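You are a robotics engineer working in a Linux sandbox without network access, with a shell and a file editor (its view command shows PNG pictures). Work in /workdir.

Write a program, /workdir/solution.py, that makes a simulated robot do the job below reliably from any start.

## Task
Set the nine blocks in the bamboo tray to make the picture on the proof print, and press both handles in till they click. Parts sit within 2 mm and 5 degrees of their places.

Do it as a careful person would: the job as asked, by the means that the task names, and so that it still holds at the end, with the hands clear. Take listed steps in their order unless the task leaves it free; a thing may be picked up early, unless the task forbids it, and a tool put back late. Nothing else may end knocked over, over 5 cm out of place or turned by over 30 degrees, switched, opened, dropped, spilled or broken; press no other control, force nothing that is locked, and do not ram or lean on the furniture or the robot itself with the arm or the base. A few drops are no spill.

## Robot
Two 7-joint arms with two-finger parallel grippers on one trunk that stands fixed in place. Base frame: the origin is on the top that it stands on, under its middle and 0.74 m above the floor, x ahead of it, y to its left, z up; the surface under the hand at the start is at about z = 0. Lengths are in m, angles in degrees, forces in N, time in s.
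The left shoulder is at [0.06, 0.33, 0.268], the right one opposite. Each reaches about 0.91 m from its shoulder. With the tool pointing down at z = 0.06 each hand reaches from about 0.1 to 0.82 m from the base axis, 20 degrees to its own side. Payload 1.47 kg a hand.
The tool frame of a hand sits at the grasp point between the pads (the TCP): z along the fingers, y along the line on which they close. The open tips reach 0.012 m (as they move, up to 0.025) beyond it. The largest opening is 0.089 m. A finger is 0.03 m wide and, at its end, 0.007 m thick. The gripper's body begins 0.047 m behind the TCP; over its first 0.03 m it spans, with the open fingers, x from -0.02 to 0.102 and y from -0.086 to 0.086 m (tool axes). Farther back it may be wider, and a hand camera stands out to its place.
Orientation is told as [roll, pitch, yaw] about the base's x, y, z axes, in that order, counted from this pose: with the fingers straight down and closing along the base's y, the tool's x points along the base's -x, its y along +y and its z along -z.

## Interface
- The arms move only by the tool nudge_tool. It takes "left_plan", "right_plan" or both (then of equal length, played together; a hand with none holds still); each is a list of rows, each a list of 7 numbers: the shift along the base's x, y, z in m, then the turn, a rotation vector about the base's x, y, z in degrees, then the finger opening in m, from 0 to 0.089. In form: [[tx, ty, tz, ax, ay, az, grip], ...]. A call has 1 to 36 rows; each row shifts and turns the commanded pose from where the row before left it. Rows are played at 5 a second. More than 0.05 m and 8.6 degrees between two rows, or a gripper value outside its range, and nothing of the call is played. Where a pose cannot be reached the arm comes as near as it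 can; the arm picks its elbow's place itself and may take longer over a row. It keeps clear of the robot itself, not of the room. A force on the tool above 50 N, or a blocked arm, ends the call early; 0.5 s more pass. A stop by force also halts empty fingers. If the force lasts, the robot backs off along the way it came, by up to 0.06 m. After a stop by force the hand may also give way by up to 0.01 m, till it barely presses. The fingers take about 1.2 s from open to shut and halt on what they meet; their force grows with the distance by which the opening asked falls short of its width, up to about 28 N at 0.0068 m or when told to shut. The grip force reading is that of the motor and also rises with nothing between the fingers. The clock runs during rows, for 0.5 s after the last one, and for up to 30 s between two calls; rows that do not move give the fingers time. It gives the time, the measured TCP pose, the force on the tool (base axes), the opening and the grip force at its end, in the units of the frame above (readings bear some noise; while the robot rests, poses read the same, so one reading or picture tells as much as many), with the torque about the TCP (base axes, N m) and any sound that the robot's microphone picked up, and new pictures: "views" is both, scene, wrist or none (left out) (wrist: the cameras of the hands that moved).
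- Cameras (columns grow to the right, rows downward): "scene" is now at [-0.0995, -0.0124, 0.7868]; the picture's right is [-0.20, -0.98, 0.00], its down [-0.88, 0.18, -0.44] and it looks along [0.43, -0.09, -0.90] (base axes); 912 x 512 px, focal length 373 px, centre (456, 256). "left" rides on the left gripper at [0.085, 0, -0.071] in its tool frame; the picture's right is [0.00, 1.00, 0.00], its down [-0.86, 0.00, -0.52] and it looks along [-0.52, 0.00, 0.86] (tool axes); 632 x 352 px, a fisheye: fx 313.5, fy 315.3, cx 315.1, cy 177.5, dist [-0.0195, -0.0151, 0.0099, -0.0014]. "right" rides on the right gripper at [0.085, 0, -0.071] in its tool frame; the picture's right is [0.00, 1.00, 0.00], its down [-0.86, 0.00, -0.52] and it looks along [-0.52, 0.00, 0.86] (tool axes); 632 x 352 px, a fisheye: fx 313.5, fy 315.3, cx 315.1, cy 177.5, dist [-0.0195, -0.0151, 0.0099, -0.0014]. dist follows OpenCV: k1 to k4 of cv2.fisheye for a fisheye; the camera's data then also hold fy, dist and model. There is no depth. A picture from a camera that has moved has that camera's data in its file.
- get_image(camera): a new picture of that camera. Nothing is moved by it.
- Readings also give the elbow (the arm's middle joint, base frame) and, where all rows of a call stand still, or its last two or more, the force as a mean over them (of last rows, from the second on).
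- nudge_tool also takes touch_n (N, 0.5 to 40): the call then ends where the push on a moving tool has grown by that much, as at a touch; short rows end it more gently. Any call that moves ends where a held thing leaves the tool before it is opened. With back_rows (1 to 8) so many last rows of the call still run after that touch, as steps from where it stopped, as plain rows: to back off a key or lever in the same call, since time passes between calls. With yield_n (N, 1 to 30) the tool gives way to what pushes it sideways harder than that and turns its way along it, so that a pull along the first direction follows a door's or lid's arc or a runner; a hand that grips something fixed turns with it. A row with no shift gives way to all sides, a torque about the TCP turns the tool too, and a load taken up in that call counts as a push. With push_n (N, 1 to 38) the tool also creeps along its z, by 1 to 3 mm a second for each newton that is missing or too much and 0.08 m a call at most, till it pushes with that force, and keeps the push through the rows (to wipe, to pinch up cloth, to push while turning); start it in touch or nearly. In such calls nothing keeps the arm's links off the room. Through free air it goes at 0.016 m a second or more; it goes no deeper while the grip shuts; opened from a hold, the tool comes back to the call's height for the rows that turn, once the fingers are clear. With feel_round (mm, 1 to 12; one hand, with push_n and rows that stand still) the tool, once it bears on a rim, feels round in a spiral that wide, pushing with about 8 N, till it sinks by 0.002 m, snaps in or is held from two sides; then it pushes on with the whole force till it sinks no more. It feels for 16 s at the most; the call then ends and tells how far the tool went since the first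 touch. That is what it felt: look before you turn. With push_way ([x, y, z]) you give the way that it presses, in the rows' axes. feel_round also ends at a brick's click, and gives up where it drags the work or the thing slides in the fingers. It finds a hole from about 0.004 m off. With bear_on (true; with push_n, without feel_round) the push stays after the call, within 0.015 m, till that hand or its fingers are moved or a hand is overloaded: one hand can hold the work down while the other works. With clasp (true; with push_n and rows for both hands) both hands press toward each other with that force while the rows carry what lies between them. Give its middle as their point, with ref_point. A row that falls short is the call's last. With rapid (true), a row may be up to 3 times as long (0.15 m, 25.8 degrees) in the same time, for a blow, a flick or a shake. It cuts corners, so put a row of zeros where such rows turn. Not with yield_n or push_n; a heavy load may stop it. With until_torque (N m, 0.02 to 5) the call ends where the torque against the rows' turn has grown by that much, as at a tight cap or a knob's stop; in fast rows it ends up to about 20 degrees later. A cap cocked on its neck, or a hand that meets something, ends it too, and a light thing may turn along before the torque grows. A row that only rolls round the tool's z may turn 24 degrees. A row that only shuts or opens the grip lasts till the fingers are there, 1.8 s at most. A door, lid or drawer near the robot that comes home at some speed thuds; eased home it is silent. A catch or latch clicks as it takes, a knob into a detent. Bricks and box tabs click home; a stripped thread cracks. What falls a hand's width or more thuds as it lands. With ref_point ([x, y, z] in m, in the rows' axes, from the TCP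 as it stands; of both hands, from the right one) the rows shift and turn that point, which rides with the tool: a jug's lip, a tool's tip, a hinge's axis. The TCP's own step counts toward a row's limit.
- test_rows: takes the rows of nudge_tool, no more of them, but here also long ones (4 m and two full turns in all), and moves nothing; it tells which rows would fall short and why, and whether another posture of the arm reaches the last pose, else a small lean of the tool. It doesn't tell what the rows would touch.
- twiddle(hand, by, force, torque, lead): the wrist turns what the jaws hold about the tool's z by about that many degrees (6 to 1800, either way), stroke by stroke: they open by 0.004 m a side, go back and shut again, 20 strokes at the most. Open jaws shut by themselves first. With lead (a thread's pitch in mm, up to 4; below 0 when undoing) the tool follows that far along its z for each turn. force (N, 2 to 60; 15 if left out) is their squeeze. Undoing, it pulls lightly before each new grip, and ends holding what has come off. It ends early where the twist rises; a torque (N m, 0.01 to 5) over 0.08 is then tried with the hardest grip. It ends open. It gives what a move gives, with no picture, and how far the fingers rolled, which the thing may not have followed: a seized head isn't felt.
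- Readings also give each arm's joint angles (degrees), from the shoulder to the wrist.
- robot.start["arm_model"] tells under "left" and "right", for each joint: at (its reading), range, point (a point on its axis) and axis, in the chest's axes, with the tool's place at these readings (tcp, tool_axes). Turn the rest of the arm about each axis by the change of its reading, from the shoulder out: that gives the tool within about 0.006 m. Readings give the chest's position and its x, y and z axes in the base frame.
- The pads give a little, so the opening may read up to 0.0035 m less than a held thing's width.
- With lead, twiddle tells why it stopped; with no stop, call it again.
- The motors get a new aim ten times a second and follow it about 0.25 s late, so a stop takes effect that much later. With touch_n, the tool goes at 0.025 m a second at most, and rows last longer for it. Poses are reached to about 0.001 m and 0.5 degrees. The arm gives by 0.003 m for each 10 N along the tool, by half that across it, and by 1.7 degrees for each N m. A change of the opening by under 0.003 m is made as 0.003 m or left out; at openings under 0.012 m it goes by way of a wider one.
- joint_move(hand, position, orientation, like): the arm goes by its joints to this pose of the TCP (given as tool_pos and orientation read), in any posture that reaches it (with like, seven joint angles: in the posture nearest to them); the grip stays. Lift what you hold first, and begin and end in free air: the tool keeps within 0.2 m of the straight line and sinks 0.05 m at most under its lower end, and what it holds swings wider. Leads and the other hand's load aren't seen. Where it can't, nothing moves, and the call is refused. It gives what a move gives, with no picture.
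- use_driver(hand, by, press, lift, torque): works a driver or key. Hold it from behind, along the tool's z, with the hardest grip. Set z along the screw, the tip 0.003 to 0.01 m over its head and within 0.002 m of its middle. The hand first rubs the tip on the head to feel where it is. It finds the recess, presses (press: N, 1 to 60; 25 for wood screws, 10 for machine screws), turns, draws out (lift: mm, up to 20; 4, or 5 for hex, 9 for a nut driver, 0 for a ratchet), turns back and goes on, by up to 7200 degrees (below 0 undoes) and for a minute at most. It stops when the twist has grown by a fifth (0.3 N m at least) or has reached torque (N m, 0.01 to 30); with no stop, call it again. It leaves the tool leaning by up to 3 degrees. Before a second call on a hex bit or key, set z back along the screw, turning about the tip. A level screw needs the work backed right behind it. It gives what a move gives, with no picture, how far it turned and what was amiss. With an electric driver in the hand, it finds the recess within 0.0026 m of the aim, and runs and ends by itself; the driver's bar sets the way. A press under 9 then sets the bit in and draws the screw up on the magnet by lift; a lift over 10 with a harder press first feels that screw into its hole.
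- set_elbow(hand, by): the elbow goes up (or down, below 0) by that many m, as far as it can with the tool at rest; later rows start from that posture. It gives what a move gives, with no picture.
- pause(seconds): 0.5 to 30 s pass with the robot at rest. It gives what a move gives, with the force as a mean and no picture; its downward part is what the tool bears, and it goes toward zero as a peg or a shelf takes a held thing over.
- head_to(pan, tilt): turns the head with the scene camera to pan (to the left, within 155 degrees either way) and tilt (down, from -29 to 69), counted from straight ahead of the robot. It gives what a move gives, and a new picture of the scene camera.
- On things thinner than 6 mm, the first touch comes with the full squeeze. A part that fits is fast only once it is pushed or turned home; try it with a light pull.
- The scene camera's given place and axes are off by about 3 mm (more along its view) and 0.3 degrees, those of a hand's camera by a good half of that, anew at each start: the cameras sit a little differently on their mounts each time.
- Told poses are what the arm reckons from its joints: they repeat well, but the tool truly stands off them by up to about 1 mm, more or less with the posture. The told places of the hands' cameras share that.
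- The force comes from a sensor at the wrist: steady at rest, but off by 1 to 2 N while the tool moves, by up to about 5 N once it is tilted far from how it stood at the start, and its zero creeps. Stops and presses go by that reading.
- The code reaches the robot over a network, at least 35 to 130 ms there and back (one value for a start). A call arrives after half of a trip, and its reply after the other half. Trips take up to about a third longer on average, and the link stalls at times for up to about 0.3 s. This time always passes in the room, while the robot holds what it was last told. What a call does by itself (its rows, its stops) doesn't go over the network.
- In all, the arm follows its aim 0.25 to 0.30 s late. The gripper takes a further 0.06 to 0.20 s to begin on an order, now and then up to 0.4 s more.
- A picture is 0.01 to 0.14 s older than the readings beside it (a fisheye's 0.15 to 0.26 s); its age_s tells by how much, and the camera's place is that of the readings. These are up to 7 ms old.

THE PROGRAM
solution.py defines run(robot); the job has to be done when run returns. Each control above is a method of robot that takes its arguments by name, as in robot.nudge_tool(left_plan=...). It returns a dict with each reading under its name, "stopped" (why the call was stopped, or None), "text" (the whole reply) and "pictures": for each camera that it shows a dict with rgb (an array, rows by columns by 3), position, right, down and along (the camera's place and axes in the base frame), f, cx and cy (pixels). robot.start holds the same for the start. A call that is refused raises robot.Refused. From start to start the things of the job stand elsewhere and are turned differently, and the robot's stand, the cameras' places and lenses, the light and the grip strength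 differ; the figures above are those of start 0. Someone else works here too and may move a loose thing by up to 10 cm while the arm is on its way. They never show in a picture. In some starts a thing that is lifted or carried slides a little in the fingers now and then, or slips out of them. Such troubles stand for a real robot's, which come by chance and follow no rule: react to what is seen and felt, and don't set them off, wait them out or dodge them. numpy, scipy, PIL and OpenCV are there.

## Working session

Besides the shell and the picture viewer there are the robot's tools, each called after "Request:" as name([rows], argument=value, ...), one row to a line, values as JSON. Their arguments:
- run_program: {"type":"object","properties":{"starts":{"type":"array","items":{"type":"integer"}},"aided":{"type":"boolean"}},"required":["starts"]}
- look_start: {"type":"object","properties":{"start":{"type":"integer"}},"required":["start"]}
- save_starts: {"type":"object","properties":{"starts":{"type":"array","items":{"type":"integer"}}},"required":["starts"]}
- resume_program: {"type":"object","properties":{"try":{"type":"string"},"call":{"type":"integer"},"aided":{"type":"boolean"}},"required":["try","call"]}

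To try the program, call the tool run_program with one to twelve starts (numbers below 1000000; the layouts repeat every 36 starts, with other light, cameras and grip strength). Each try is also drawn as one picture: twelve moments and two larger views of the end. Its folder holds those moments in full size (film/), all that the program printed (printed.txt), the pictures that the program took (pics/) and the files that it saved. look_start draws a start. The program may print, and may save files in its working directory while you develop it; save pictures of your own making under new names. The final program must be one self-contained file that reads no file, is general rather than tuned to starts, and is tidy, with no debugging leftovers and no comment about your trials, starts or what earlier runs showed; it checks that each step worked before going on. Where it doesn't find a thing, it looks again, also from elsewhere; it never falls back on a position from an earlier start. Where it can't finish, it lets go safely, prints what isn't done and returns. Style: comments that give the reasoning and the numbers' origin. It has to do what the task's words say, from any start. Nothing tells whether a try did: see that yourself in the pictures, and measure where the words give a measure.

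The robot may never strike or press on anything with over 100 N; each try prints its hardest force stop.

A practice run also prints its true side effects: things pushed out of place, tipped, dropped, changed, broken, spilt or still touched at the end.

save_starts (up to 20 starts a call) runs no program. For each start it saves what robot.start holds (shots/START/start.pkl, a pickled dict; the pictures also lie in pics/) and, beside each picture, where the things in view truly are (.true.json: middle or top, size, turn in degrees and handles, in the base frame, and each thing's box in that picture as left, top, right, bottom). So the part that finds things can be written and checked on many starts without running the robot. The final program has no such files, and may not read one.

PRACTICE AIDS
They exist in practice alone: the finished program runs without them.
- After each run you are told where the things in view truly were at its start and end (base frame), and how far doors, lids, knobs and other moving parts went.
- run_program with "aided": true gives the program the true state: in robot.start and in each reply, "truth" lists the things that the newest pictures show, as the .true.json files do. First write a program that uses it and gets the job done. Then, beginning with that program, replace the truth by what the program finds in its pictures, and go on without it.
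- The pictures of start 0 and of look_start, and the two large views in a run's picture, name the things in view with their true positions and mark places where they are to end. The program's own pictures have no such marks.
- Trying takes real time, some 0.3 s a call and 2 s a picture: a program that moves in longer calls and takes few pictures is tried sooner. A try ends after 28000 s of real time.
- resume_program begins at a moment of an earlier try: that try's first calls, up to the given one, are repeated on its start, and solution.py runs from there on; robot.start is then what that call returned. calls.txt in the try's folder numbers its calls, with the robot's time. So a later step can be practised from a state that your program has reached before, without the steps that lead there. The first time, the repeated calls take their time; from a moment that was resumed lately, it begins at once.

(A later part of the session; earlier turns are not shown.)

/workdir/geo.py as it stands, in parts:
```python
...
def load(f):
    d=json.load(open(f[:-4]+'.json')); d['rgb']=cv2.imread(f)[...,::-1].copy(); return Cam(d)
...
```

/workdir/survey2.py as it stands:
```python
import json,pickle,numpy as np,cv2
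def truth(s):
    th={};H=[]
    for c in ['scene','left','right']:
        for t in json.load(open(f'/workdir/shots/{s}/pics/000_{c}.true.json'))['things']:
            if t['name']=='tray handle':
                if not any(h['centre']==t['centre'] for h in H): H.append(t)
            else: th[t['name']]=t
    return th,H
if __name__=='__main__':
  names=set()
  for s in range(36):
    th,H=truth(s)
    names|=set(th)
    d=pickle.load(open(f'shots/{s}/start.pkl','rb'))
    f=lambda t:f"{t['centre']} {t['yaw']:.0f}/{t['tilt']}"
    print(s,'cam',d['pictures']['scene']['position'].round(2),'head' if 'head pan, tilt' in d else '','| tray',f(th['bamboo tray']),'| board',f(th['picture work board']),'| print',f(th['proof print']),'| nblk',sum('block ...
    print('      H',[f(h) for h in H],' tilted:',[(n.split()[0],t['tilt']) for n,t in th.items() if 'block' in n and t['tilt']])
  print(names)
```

View /workdir/tmp/a.jpg

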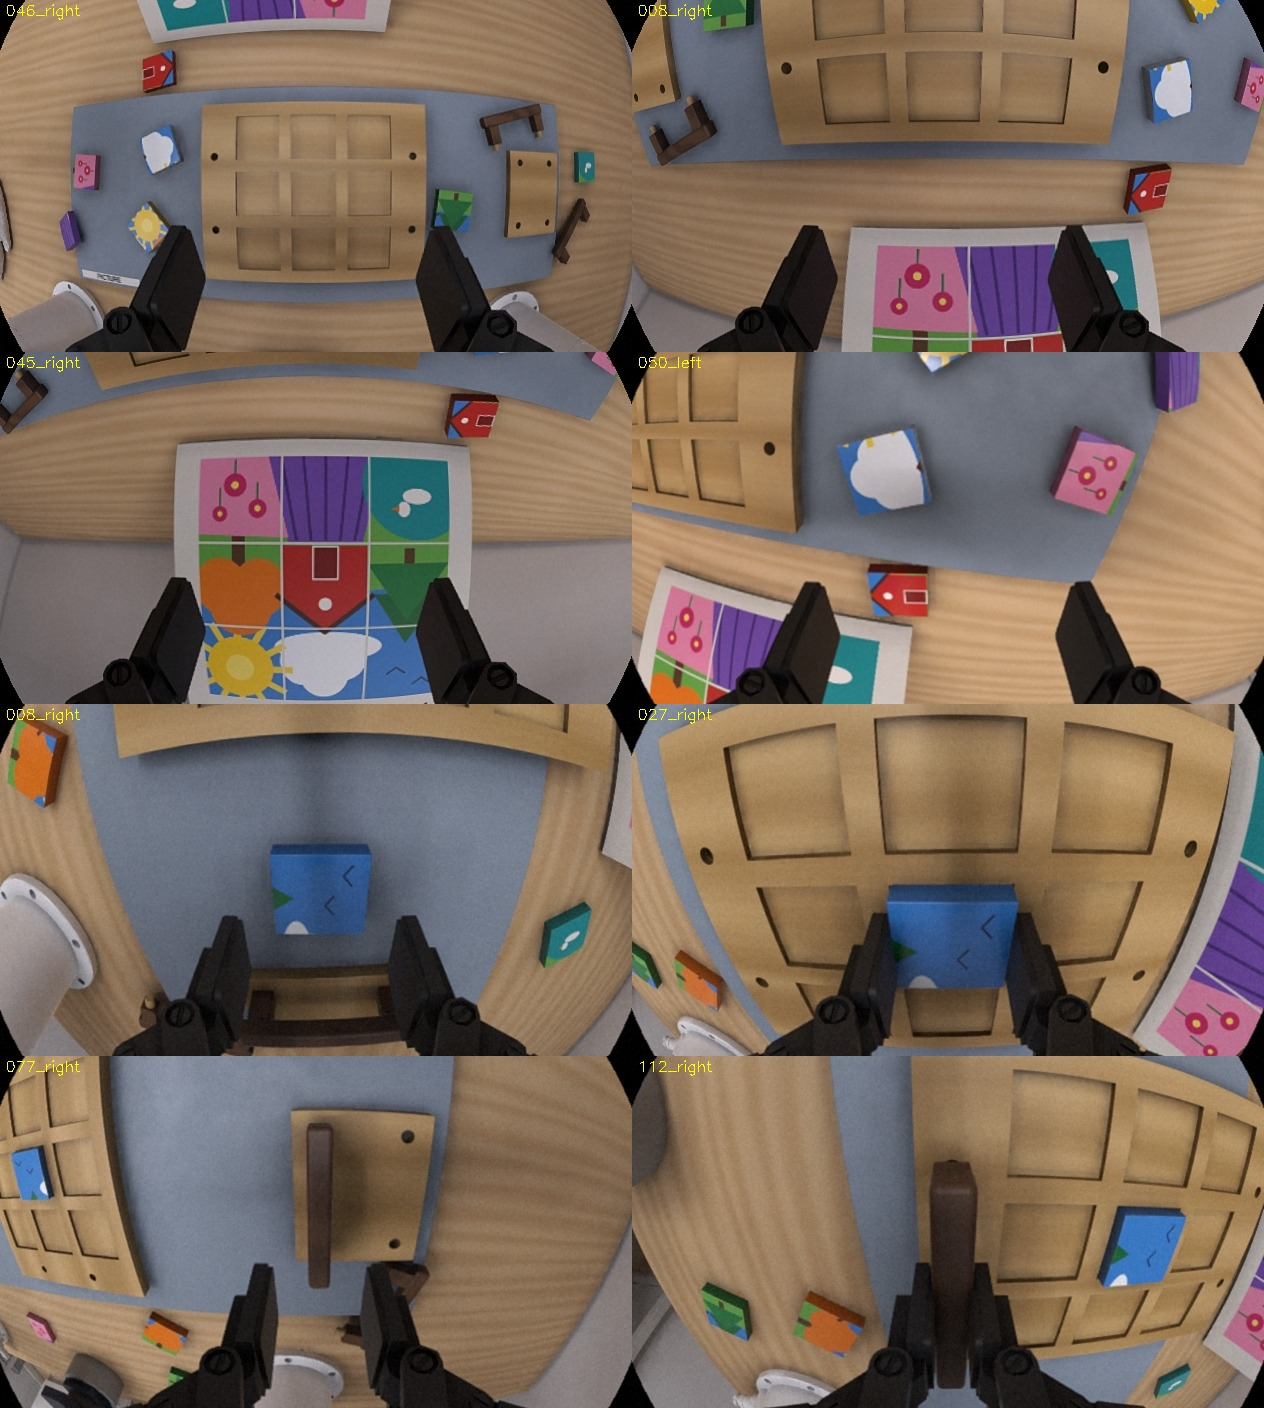

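```bash
cd /workdir && python3 survey2.py | cut -c1-260
```

```text
0 cam [-0.1  -0.01  0.79] head | tray [0.265, -0.05, 0.019] -90/0 | board [0.26, -0.05, 0.011] -90/0 | print [0.556, 0.012, 0.133] -90/0 | nblk 9
      H ['[0.198, -0.44, 0.013] -57/88', '[0.346, -0.308, 0.018] 15/90']  tilted: [('purple', 21)]
1 cam [-0.08  0.35  0.88]  | tray [0.353, -0.112, 0.018] 178/1 | board [0.31, -0.1, 0.011] -90/0 | print [0.605, -0.118, 0.133] -87/0 | nblk 9
      H ['[0.31, -0.362, 0.035] -90/0', '[0.202, -0.413, 0.018] 140/90']  tilted: [('yellow', 16), ('red', 16)]
2 cam [-0.09  0.35  0.89]  | tray [0.321, -0.129, 0.019] -90/0 | board [0.316, -0.129, 0.011] -90/0 | print [0.607, -0.062, 0.133] -97/0 | nblk 9
      H ['[0.494, -0.321, 0.007] 92/90', '[0.216, -0.447, 0.018] -173/90']  tilted: [('blue', 18), ('yellow', 13), ('green', 14), ('teal', 14)]
3 cam [-0.03  0.01  1.07]  | tray [0.276, 0.011, 0.019] 19/0 | board [0.31, 0.0, 0.011] -90/0 | print [0.621, -0.032, 0.133] -89/0 | nblk 9
      H ['[0.257, -0.377, 0.011] -75/102', '[0.257, -0.241, 0.033] 104/0']  tilted: []
4 cam [-0.03  0.4   0.97]  | tray [0.352, -0.087, 0.019] -89/0 | board [0.347, -0.087, 0.011] -89/0 | print [0.605, -0.042, 0.133] -84/0 | nblk 9
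      H ['[0.447, -0.331, 0.018] 166/90', '[0.457, -0.399, 0.018] 55/90']  tilted: []
5 cam [0.   0.29 0.91]  | tray [0.315, -0.2, 0.019] -90/0 | board [0.31, -0.2, 0.011] -90/0 | print [0.61, -0.256, 0.133] -96/0 | nblk 9
      H ['[0.405, -0.496, 0.018] -6/90', '[0.263, -0.599, 0.007] -31/90']  tilted: [('yellow', 15), ('teal', 15), ('pink', 17)]
6 cam [ 0.01 -0.15  1.09]  | tray [0.315, -0.2, 0.019] -90/0 | board [0.31, -0.2, 0.011] -90/0 | print [0.606, -0.163, 0.133] -93/0 | nblk 9
      H ['[0.21, -0.491, 0.018] -26/90', '[0.332, -0.594, 0.014] -136/108']  tilted: [('pink', 16)]
7 cam [0.03 0.03 1.04]  | tray [0.326, -0.027, 0.019] -90/0 | board [0.321, -0.027, 0.011] -90/0 | print [0.59, 0.016, 0.133] -88/0 | nblk 9
      H ['[0.147, -0.162, 0.007] 4/90', '[0.402, -0.299, 0.018] -177/90']  tilted: [('blue', 17), ('green', 20)]
8 cam [-0.09  0.27  0.95]  | tray [0.315, -0.15, 0.019] -90/0 | board [0.31, -0.15, 0.011] -90/0 | print [0.62, -0.165, 0.133] -88/0 | nblk 9
      H ['[0.458, -0.306, 0.014] -13/110', '[0.388, -0.467, 0.018] -33/90']  tilted: [('green', 21), ('red', 15), ('teal', 13)]
9 cam [-0.1   0.37  0.89]  | tray [0.309, -0.076, 0.018] -2/1 | board [0.26, -0.048, 0.011] -90/0 | print [0.559, -0.078, 0.133] -91/0 | nblk 9
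      H ['[0.172, -0.363, 0.018] 171/90', '[0.351, -0.387, 0.018] -152/90']  tilted: [('blue', 20), ('yellow', 12), ('green', 15), ('teal', 15)]
10 cam [-0.24  0.39  0.94]  | tray [0.346, -0.037, 0.019] -90/0 | board [0.341, -0.037, 0.011] -90/0 | print [0.594, 0.022, 0.133] -95/0 | nblk 9
      H ['[0.204, -0.311, 0.013] -180/66', '[0.308, -0.437, 0.007] -42/90']  tilted: [('teal', 12)]
11 cam [0.05 0.09 1.09]  | tray [0.302, -0.001, 0.019] 93/0 | board [0.31, 0.0, 0.011] -90/0 | print [0.614, -0.021, 0.133] -93/0 | nblk 9
      H ['[0.472, -0.2, 0.007] -1/90', '[0.222, -0.359, 0.016] -90/89']  tilted: [('red', 14), ('purple', 24)]
12 cam [-0.22  0.44  0.82]  | tray [0.315, -0.1, 0.019] -90/0 | board [0.31, -0.1, 0.011] -90/0 | print [0.608, -0.135, 0.133] -91/0 | nblk 9
      H ['[0.447, -0.296, 0.015] -27/90', '[0.243, -0.47, 0.014] -63/90']  tilted: [('yellow', 11)]
13 cam [-0.19 -0.25  0.95]  | tray [0.315, 0.1, 0.019] -90/0 | board [0.31, 0.1, 0.011] -90/0 | print [0.612, 0.083, 0.133] -90/0 | nblk 9
      H ['[0.423, -0.178, 0.018] -3/90', '[0.326, -0.251, 0.028] -77/8']  tilted: [('white', 19), ('yellow', 16), ('purple', 13)]
14 cam [-0.31  1.12  0.43]  | tray [0.315, 0.0, 0.019] -90/0 | board [0.31, 0.0, 0.011] -90/0 | print [0.593, -0.049, 0.133] -80/0 | nblk 9
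      H ['[0.139, -0.113, 0.013] -146/89', '[0.39, -0.383, 0.013] -90/85']  tilted: [('white', 19), ('teal', 20), ('purple', 24)]
15 cam [0.01 0.79 0.68]  | tray [0.277, -0.026, 0.019] -1/0 | board [0.281, -0.042, 0.011] -95/0 | print [0.602, 0.001, 0.133] -87/0 | nblk 9
      H ['[0.288, -0.323, 0.035] 9/0', '[0.156, -0.17, 0.018] 179/90']  tilted: []
16 cam [0.   0.18 1.18]  | tray [0.34, -0.042, 0.019] -17/0 | board [0.31, -0.05, 0.011] -90/0 | print [0.616, -0.002, 0.133] -88/0 | nblk 9
      H ['[0.232, -0.274, 0.018] -61/90', '[0.229, -0.432, 0.013] -90/84']  tilted: [('green', 11), ('orange', 15), ('teal', 13), ('purple', 17)]
17 cam [-0.03 -0.01  1.12]  | tray [0.261, 0.021, 0.019] 89/0 | board [0.31, 0.0, 0.011] -90/0 | print [0.611, -0.007, 0.133] -91/0 | nblk 9
      H ['[0.317, -0.181, 0.018] -23/90', '[0.239, -0.354, 0.016] -57/90']  tilted: [('green', 15), ('orange', 19), ('teal', 16)]
18 cam [-0.28  0.34  0.83]  | tray [0.328, -0.098, 0.019] -90/0 | board [0.323, -0.098, 0.011] -90/0 | print [0.613, -0.099, 0.133] -90/0 | nblk 9
      H ['[0.239, -0.447, 0.018] -108/90', '[0.488, -0.259, 0.007] -153/90']  tilted: [('blue', 18), ('orange', 12), ('pink', 12)]
19 cam [-0.01  0.13  1.05]  | tray [0.264, -0.056, 0.018] -178/1 | board [0.304, -0.046, 0.011] -89/0 | print [0.619, -0.072, 0.133] -88/0 | nblk 9
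      H ['[0.277, -0.428, 0.015] -56/114', '[0.295, -0.238, 0.018] -55/90']  tilted: [('white', 16), ('red', 12)]
20 cam [-0.03 -0.2   1.07]  | tray [0.33, -0.092, 0.019] -92/0 | board [0.325, -0.092, 0.011] -92/0 | print [0.61, -0.12, 0.133] -96/0 | nblk 9
      H ['[0.453, -0.238, 0.016] 0/116', '[0.153, -0.176, 0.013] -148/88']  tilted: [('red', 15)]
21 cam [-0.76  1.17  1.11]  | tray [0.345, 0.131, 0.019] -87/0 | board [0.34, 0.131, 0.011] -87/0 | print [0.619, 0.101, 0.133] -88/0 | nblk 9
      H ['[0.367, -0.084, 0.018] -84/90', '[0.425, -0.266, 0.007] 133/90']  tilted: [('yellow', 13), ('red', 14), ('orange', 11), ('teal', 13)]
22 cam [-0.35  0.73  1.52]  | tray [0.315, -0.1, 0.019] -90/0 | board [0.31, -0.1, 0.011] -90/0 | print [0.618, -0.093, 0.133] -92/0 | nblk 9
      H ['[0.208, -0.391, 0.018] -149/90', '[0.404, -0.355, 0.018] 169/90']  tilted: [('yellow', 16)]
23 cam [-0.19  0.26  0.92]  | tray [0.315, -0.1, 0.019] -90/0 | board [0.31, -0.1, 0.011] -90/0 | print [0.597, -0.162, 0.133] -78/0 | nblk 9
      H ['[0.136, -0.217, 0.013] 164/89', '[0.399, -0.426, 0.018] -81/90']  tilted: [('teal', 15)]
24 cam [0.01 0.76 0.72]  | tray [0.343, -0.001, 0.019] 167/0 | board [0.31, 0.0, 0.011] -90/0 | print [0.62, 0.031, 0.133] -87/0 | nblk 8
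      H ['[0.476, -0.217, 0.013] 0/91']  tilted: [('yellow', 20), ('teal', 12)]
25 cam [-0.03  0.39  0.91]  | tray [0.284, -0.116, 0.018] -3/1 | board [0.326, -0.123, 0.011] -92/0 | print [0.604, -0.057, 0.133] -87/0 | nblk 9
      H ['[0.264, -0.283, 0.018] 175/90', '[0.309, -0.515, 0.007] 90/90']  tilted: [('blue', 18), ('white', 22), ('red', 13), ('pink', 19)]
26 cam [-0.15  0.35  0.86]  | tray [0.352, -0.137, 0.019] 4/0 | board [0.333, -0.172, 0.011] -90/0 | print [0.597, -0.191, 0.133] -90/0 | nblk 9
      H ['[0.421, -0.351, 0.018] 127/90', '[0.227, -0.332, 0.018] 179/90']  tilted: [('orange', 16)]
27 cam [-0.09  0.02  1.04]  | tray [0.273, -0.09, 0.019] -88/0 | board [0.268, -0.09, 0.011] -88/0 | print [0.606, -0.083, 0.133] -93/0 | nblk 9
      H ['[0.308, -0.26, 0.018] 102/90', '[0.285, -0.515, 0.007] 121/90']  tilted: [('white', 15)]
28 cam [-0.14  0.42  0.93]  | tray [0.315, -0.1, 0.019] -90/0 | board [0.31, -0.1, 0.011] -90/0 | print [0.614, -0.103, 0.133] -86/0 | nblk 9
      H ['[0.359, -0.347, 0.018] 47/90', '[0.251, -0.484, 0.007] 95/90']  tilted: []
29 cam [-0.11  0.51  0.97]  | tray [0.315, 0.0, 0.019] -90/0 | board [0.31, 0.0, 0.011] -90/0 | print [0.602, -0.031, 0.133] -96/0 | nblk 9
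      H ['[0.198, -0.128, 0.018] -166/90', '[0.221, -0.289, 0.018] 13/90']  tilted: [('purple', 16)]
30 cam [-0.15  0.07  1.07]  | tray [0.286, 0.017, 0.019] -94/0 | board [0.281, 0.017, 0.011] -94/0 | print [0.57, -0.004, 0.133] -94/0 | nblk 9
      H ['[0.439, -0.196, 0.007] 52/90', '[0.269, -0.382, 0.007] -157/90']  tilted: [('green', 16), ('purple', 17)]
31 cam [-0.23  0.43  0.77]  | tray [0.265, -0.15, 0.019] -90/0 | board [0.26, -0.15, 0.011] -90/0 | print [0.557, -0.094, 0.133] -87/0 | nblk 9
      H ['[0.26, -0.412, 0.035] -90/0', '[0.292, -0.548, 0.013] -90/89']  tilted: [('teal', 16), ('purple', 15)]
32 cam [-0.11 -0.04  0.79] head | tray [0.315, -0.2, 0.019] -90/0 | board [0.31, -0.2, 0.011] -90/0 | print [0.613, -0.251, 0.133] -92/0 | nblk 9
      H ['[0.285, -0.588, 0.007] -80/90', '[0.392, -0.503, 0.018] -22/90']  tilted: [('green', 13), ('orange', 22), ('teal', 17), ('pink', 13)]
33 cam [0.01 0.74 0.77]  | tray [0.271, 0.005, 0.019] 78/0 | board [0.289, -0.004, 0.011] -93/0 | print [0.622, -0.042, 0.133] -90/0 | nblk 9
      H ['[0.169, -0.238, 0.018] 152/90', '[0.263, -0.39, 0.007] 71/90']  tilted: []
34 cam [-0.18  0.26  0.9 ]  | tray [0.267, -0.133, 0.018] -9/1 | board [0.313, -0.115, 0.011] -92/0 | print [0.621, -0.117, 0.133] -89/0 | nblk 9
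      H ['[0.429, -0.411, 0.018] -48/90', '[0.292, -0.513, 0.007] -130/90']  tilted: [('blue', 13), ('white', 15), ('orange', 12)]
35 cam [-0.01  0.41  0.84]  | tray [0.33, -0.064, 0.019] -89/0 | board [0.325, -0.064, 0.011] -89/0 | print [0.602, -0.034, 0.133] -85/0 | nblk 9
      H ['[0.484, -0.267, 0.007] 175/90', '[0.357, -0.344, 0.035] -163/0']  tilted: [('blue', 16), ('white', 12)]
{'teal picture block', 'proof print', 'bamboo tray', 'yellow picture block', 'red picture block', 'orange picture block', 'white printed t-shirt', 'blue picture block', 'picture work board', 'pink picture block', 'white picture block', 'green picture block', '
```

```bash
cd /workdir && python3 - <<'E'
import pickle,numpy as np
np.set_printoptions(precision=3,suppress=True,linewidth=200)
for s in range(0,36,1):
    d=pickle.load(open(f'shots/{s}/start.pkl','rb'))
    print(s,d['left_tool_pos'],d['left_orientation'],np.round(d['left_joint angles']).astype(int),d['right_tool_pos'],d['right_orientation'],np.round(d['right_joint angles']).astype(int))
print(d['arm_model']['right']['range'],d['arm_model']['left']['range'])
print(d['text'])
E
grep -n -i "snap" runs/006_start1/printed.txt | cut -c1-400; grep PUSH runs/006_start1/printed.txt | cut -c1-300; cat shots/0/pics/000_scene.true.json | head -c 1500
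```

```text
0 [0.3465, 0.3068, 0.3373] [0.0, 0.0, 0.0] [  55  -48  -32  130  -23   92 -148] [0.4621, -0.0234, 0.3007] [0.0, 0.0, 0.0] [  29    5    9   99   -1   76 -142]
1 [0.4358, 0.1557, 0.2962] [0.0, 0.0, 0.0] [  40  -13  -14  119   -3   74 -152] [0.3998, -0.2335, 0.3342] [0.0, -0.2, 0.2] [  77  -38  -43  122  -25   88 -139]
2 [0.3402, 0.1955, 0.3595] [-0.1, 0.0, 0.2] [  52  -34  -18  124  -10   89 -143] [0.3697, -0.1291, 0.3458] [0.0, 0.0, 0.1] [  60  -23  -22  118   -8   83 -139]
3 [0.3638, 0.4183, 0.3237] [0.0, 0.0, 0.1] [-47 -35  22 130  13  83 150] [0.3839, 0.0761, 0.3428] [0.0, 0.0, 0.1] [  48    8    4   88   -1   84 -128]
4 [0.3627, 0.2884, 0.3568] [-0.1, 0.0, 0.1] [  64  -45  -35  124  -24   95 -144] [0.3885, -0.0446, 0.3325] [0.0, 0.0, 0.2] [  37   -8    4  109    0   80 -140]
5 [0.4497, 0.1105, 0.2704] [-0.1, -0.1, 0.4] [  27   -6    2  116    0   69 -150] [0.4131, -0.2084, 0.2817] [0.0, 0.0, 0.0] [  79  -33  -48  127  -25   78 -138]
6 [0.3787, 0.0994, 0.2896] [0.0, 0.0, 0.1] [  40  -16   -3  124   -1   73 -143] [0.398, -0.2357, 0.3218] [-0.2, 0.0, 0.1] [  76  -39  -44  124  -26   86 -139]
7 [0.4055, 0.3478, 0.2837] [0.0, 0.1, 0.0] [-56 -37  41 131  24  79 154] [0.5249, -0.013, 0.2914] [-0.1, -0.1, -0.1] [  14   18   25   85   -8   78 -140]
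8 [0.3874, 0.056, 0.3345] [-0.1, 0.0, 0.0] [  36  -10    4  110    1   80 -141] [0.3921, -0.2458, 0.3409] [0.0, 0.0, 0.0] [  76  -41  -42  122  -26   90 -139]
9 [0.3569, 0.2932, 0.3557] [-0.1, 0.2, -0.1] [  80  -56  -40  124  -33  103 -133] [0.3887, -0.0492, 0.2809] [0.0, 0.0, 0.0] [  37   -9    3  118    1   71 -140]
10 [0.377, 0.2687, 0.3374] [0.0, 0.0, 0.1] [  80  -50  -43  125  -32   96 -134] [0.3882, -0.0509, 0.287] [0.0, 0.0, 0.1] [  37   -9    3  117    0   72 -140]
11 [0.4018, 0.4679, 0.2879] [-0.2, -0.1, 0.1] [-57 -25  29 128  12  75 147] [0.4622, 0.0178, 0.2922] [0.0, 0.0, 0.0] [  33   10    9   94   -2   76 -138]
12 [0.404, 0.227, 0.3176] [0.0, -0.2, 0.1] [  83  -40  -47  123  -29   87 -135] [0.4507, -0.1053, 0.2651] [0.0, -0.1, 0.0] [  30   -5    0  116    0   69 -150]
13 [0.3628, 0.5284, 0.3384] [0.1, 0.0, 0.0] [-50 -23  13 121   5  82 142] [0.4609, 0.0418, 0.2559] [0.0, 0.0, 0.0] [  36   14    7   95   -2   71 -136]
14 [0.4996, 0.4361, 0.2548] [0.0, 0.0, 0.0] [-41  -5  26 117   2  67 165] [0.4624, -0.0142, 0.3461] [0.0, -0.1, 0.0] [  27    7   12   89   -2   84 -141]
15 [0.4662, 0.4362, 0.2579] [0.0, 0.0, 0.1] [-23 -11   8 123   2  67 164] [0.3874, -0.0575, 0.3273] [0.1, -0.1, -0.1] [  35  -10    4  112    1   78 -141]
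16 [0.4983, 0.4441, 0.321] [0.0, 0.0, 0.0] [-63  -8  45 107   5  78 161] [0.5163, -0.015, 0.2517] [0.0, 0.0, 0.0] [  12   17   26   93   -8   72 -140]
17 [0.4647, 0.422, 0.2567] [0.0, 0.0, 0.0] [-58 -16  41 124  11  68 158] [0.4625, 0.0141, 0.3564] [0.0, 0.0, 0.0] [  31   11   11   82   -2   87 -138]
18 [0.3752, 0.1124, 0.3533] [0.0, 0.0, 0.1] [  60  -20  -21  115   -7   84 -139] [0.4221, -0.1894, 0.2527] [0.0, -0.1, 0.2] [  81  -29  -51  129  -23   71 -139]
19 [0.4587, 0.3602, 0.2865] [0.0, 0.0, 0.1] [  64  -30  -55  122  -25   78 -162] [0.5152, -0.0584, 0.3543] [0.0, 0.0, 0.1] [   6   12   29   83   -6   87 -145]
20 [0.3934, 0.2419, 0.3331] [-0.1, 0.1, 0.0] [  65  -35  -36  124  -20   86 -145] [0.371, -0.1253, 0.338] [0.1, -0.1, -0.1] [  61  -23  -22  119   -9   82 -138]
21 [0.416, 0.4495, 0.2841] [0.0, 0.0, 0.1] [-32 -20  11 128   4  72 158] [0.4542, 0.0877, 0.2912] [0.0, 0.0, 0.0] [  43   20    4   81   -2   79 -132]
22 [0.3693, 0.2786, 0.3435] [0.0, 0.0, 0.0] [  80  -53  -42  124  -33   98 -134] [0.4501, -0.1077, 0.266] [0.0, 0.0, 0.0] [  30   -5    0  116    0   69 -150]
23 [0.3451, 0.1844, 0.3494] [0.0, 0.0, 0.0] [  52  -33  -18  125  -10   86 -142] [0.3762, -0.1084, 0.2942] [0.0, 0.0, 0.0] [  48  -18  -11  124   -4   74 -142]
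24 [0.4337, 0.4771, 0.3346] [0.1, -0.1, 0.0] [-43 -16  18 115   5  80 154] [0.5375, -0.0215, 0.3063] [-0.1, -0.2, -0.2] [  13   20   26   81   -9   81 -142]
25 [0.4096, 0.2153, 0.299] [0.0, 0.0, 0.0] [  38  -23  -16  126   -6   75 -156] [0.3755, -0.1118, 0.3319] [0.0, 0.0, 0.0] [  48  -19  -11  119   -4   80 -142]
26 [0.4326, 0.1651, 0.2856] [0.0, 0.0, 0.1] [  40  -14  -14  122   -4   72 -153] [0.4131, -0.208, 0.2759] [-0.1, 0.0, 0.1] [  79  -33  -49  128  -25   77 -138]
27 [0.4074, 0.2206, 0.3285] [0.0, 0.0, 0.1] [  37  -23  -16  122   -6   80 -156] [0.3662, -0.1391, 0.3237] [0.0, 0.0, 0.0] [  62  -26  -24  124  -10   80 -138]
28 [0.498, 0.301, 0.2587] [0.1, 0.1, 0.1] [  77  -19  -66  119  -18   70 -161] [0.4409, -0.141, 0.2721] [0.1, 0.0, 0.2] [  83  -17  -51  120  -14   71 -142]
29 [0.3494, 0.3567, 0.3539] [0.0, 0.0, 0.1] [  58  -52  -36  126  -28   99 -151] [0.4625, 0.0121, 0.3016] [-0.1, 0.0, 0.1] [  29   10   13   93   -2   77 -138]
30 [0.413, 0.4703, 0.3188] [0.0, 0.0, 0.0] [-57 -22  29 121  11  79 148] [0.3887, 0.0504, 0.2952] [0.0, 0.0, 0.0] [  45    5    5  100    0   75 -130]
31 [0.4004, 0.2321, 0.3065] [0.0, -0.1, 0.1] [  82  -42  -48  126  -30   86 -135] [0.448, -0.1169, 0.2738] [0.0, 0.0, 0.1] [  37   -7   -8  117   -1   70 -150]
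32 [0.3772, 0.1052, 0.3351] [0.1, 0.0, 0.0] [  44  -18   -7  117   -2   80 -143] [0.3393, -0.1952, 0.3487] [0.0, 0.0, 0.0] [  63  -37  -25  126  -15   88 -138]
33 [0.4373, 0.491, 0.3298] [0.0, 0.0, 0.1] [-42 -14  16 114   4  79 154] [0.3895, 0.0423, 0.3182] [0.0, 0.0, 0.0] [  43    3    6   98    0   78 -131]
34 [0.3676, 0.1361, 0.3595] [0.1, 0.0, 0.1] [  61  -24  -22  117   -9   86 -139] [0.4434, -0.1335, 0.2775] [0.0, 0.0, 0.0] [  54  -10  -25  118   -4   71 -149]
35 [0.3699, 0.279, 0.3503] [-0.1, 0.0, 0.0] [  80  -52  -42  123  -32   99 -134] [0.4469, -0.1204, 0.2769] [0.0, 0.0, 0.1] [  41   -7  -12  117   -2   70 -150]
[[-175.0, 175.0], [-116.0, 118.0], [-175.0, 175.0], [-3.0, 181.0], [-175.0, 175.0], [-95.0, 178.0], [-175.0, 175.0]] [[-175.0, 175.0], [-116.0, 118.0], [-175.0, 175.0], [-3.0, 181.0], [-175.0, 175.0], [-95.0, 178.0], [-175.0, 175.0]]
time: 0.0
left_tool_pos: [0.3699, 0.279, 0.3503]
left_orientation: [-0.1, 0.0, 0.0]
left_ft_force: [0.0, 0.0, 0.0]
left_torque: [0.0, 0.0, 0.0]
left_grip_width: 0.0887
left_gripper_force: 0.0
left_joint angles: [80.3, -52.4, -41.8, 123.3, -32.2, 99.0, -134.0]
left_elbow: [0.059, 0.5409, 0.478]
right_tool_pos: [0.4469, -0.1204, 0.2769]
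right_orientation: [0.0, 0.0, 0.1]
right_ft_force: [0.0, 0.0, 0.0]
right_torque: [0.0, 0.0, 0.0]
right_grip_width: 0.0887
right_gripper_force: 0.0
right_joint angles: [41.4, -7.4, -12.3, 116.8, -1.7, 70.4, -150.2]
right_elbow: [0.0773, -0.33, 0.5648]
chest position: [0.0001, -0.0001, 0.2682]
chest axes: [[1.0, 0.0004, 0.0], [-0.0004, 1.0, 0.0], [0.0, 0.0, 1.0]]
64:PUSH 15 [0.2375, -0.1065, 0.0715] [-4.1, -5.4, 15.2] [-0.09, 0.12, 0.06] 0.014 heard: snap
PUSH 6 [0.2376, -0.106, 0.0725] [-1.7, -2.3, 6.6] [-0.14, 0.05, 0.07] 0.014 
PUSH 10 [0.2379, -0.1059, 0.0725] [-2.4, -3.1, 9.4] [-0.17, 0.11, 0.06] 0.014 
PUSH 15 [0.2375, -0.1065, 0.0715] [-4.1, -5.4, 15.2] [-0.09, 0.12, 0.06] 0.014 heard: snap
PUSH 20 [0.2377, -0.1063, 0.0715] [-5.9, -7.4, 20.8] [-0.14, 0.14, 0.04] 0.014 
PUSH 25 [0.2378, -0.1061, 0.0712] [-4.6, -7.4, 22.4] [-0.22, 0.16, 0.05] 0.014 
PUSH 30 [0.2378, -0.1045, 0.0664] [-8.5, -6.4, 27.2] [-0.12, 0.21, 0.01] 0.014 
PUSH 35 [0.2382, -0.1025, 0.054] [-9.6, -1.2, 28.1] [-0.05, 0.14, -0.03] 0.0137 
PUSH 38 [0.2382, -0.1021, 0.0527] [-10.8, -3.4, 35.5] [-0.21, 0.34, -0.08] 0.0137 
{"time_s": 0.0, "things": [{"name": "bamboo tray", "centre": [0.265, -0.05, 0.019], "size": [0.248, 0.196, 0.016], "yaw": -90.0, "tilt": 0, "foot_top_z": [0.011, 0.027], "box": [383, 210, 507, 308]}, {"name": "blue picture block", "centre": [-0.01, -0.202, 0.006], "size": [0.046, 0.046, 0.012], "yaw": 151.0, "tilt": 0, "foot_top_z": [0.0, 0.012], "box": [528, 351, 556, 381]}, {"name": "white picture block", "centre": [0.315, 0.131, 0.017], "size": [0.046, 0.046, 0.012], "yaw": -159.0, "tilt": 0, "foot_top_z": [0.011, 0.023], "box": [348, 239, 375, 265]}, {"name": "yellow picture block", "centre": [0.222, 0.151, 0.017], "size": [0.046, 0.046, 0.012], "yaw": -48.0, "tilt": 0, "foot_top_z":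 [0.011, 0.023], "box": [341, 277, 371, 306]}, {"name": "green picture block", "centre": [0.243, -0.212, 0.017], "size": [0.046, 0.046, 0.012], "yaw": 83.0, "tilt": 0, "foot_top_z": [0.011, 0.023], "box": [503, 242, 526, 264]}, {"name": "red picture block", "centre": [0.418, 0.148, 0.006], "size": [0.046, 0.046, 0.012], "yaw": -171.0, "tilt": 0, "foot_top_z": [0.0, 0.012], "box": [340, 207, 364, 230]}, {"name": "orange picture block", "centre": [0.145, 0.125, 0.017], "size": [0.046, 0.046, 0.012], "yaw": 13.0, "tilt": 0, "foot_top_z": [0.011, 0.023], "box": [357, 308, 386, 337]}, {"name": "teal picture block", "centre": [0.297, -0.472, 0.006], "size": [0.046, 0.046, 0.012], "yaw": 91.0, "tilt": 0, "foot_top_z": [0.0, 0.012], "box": [598, 206, 624, 227]}, {"name": "purple picture block", "centr
```

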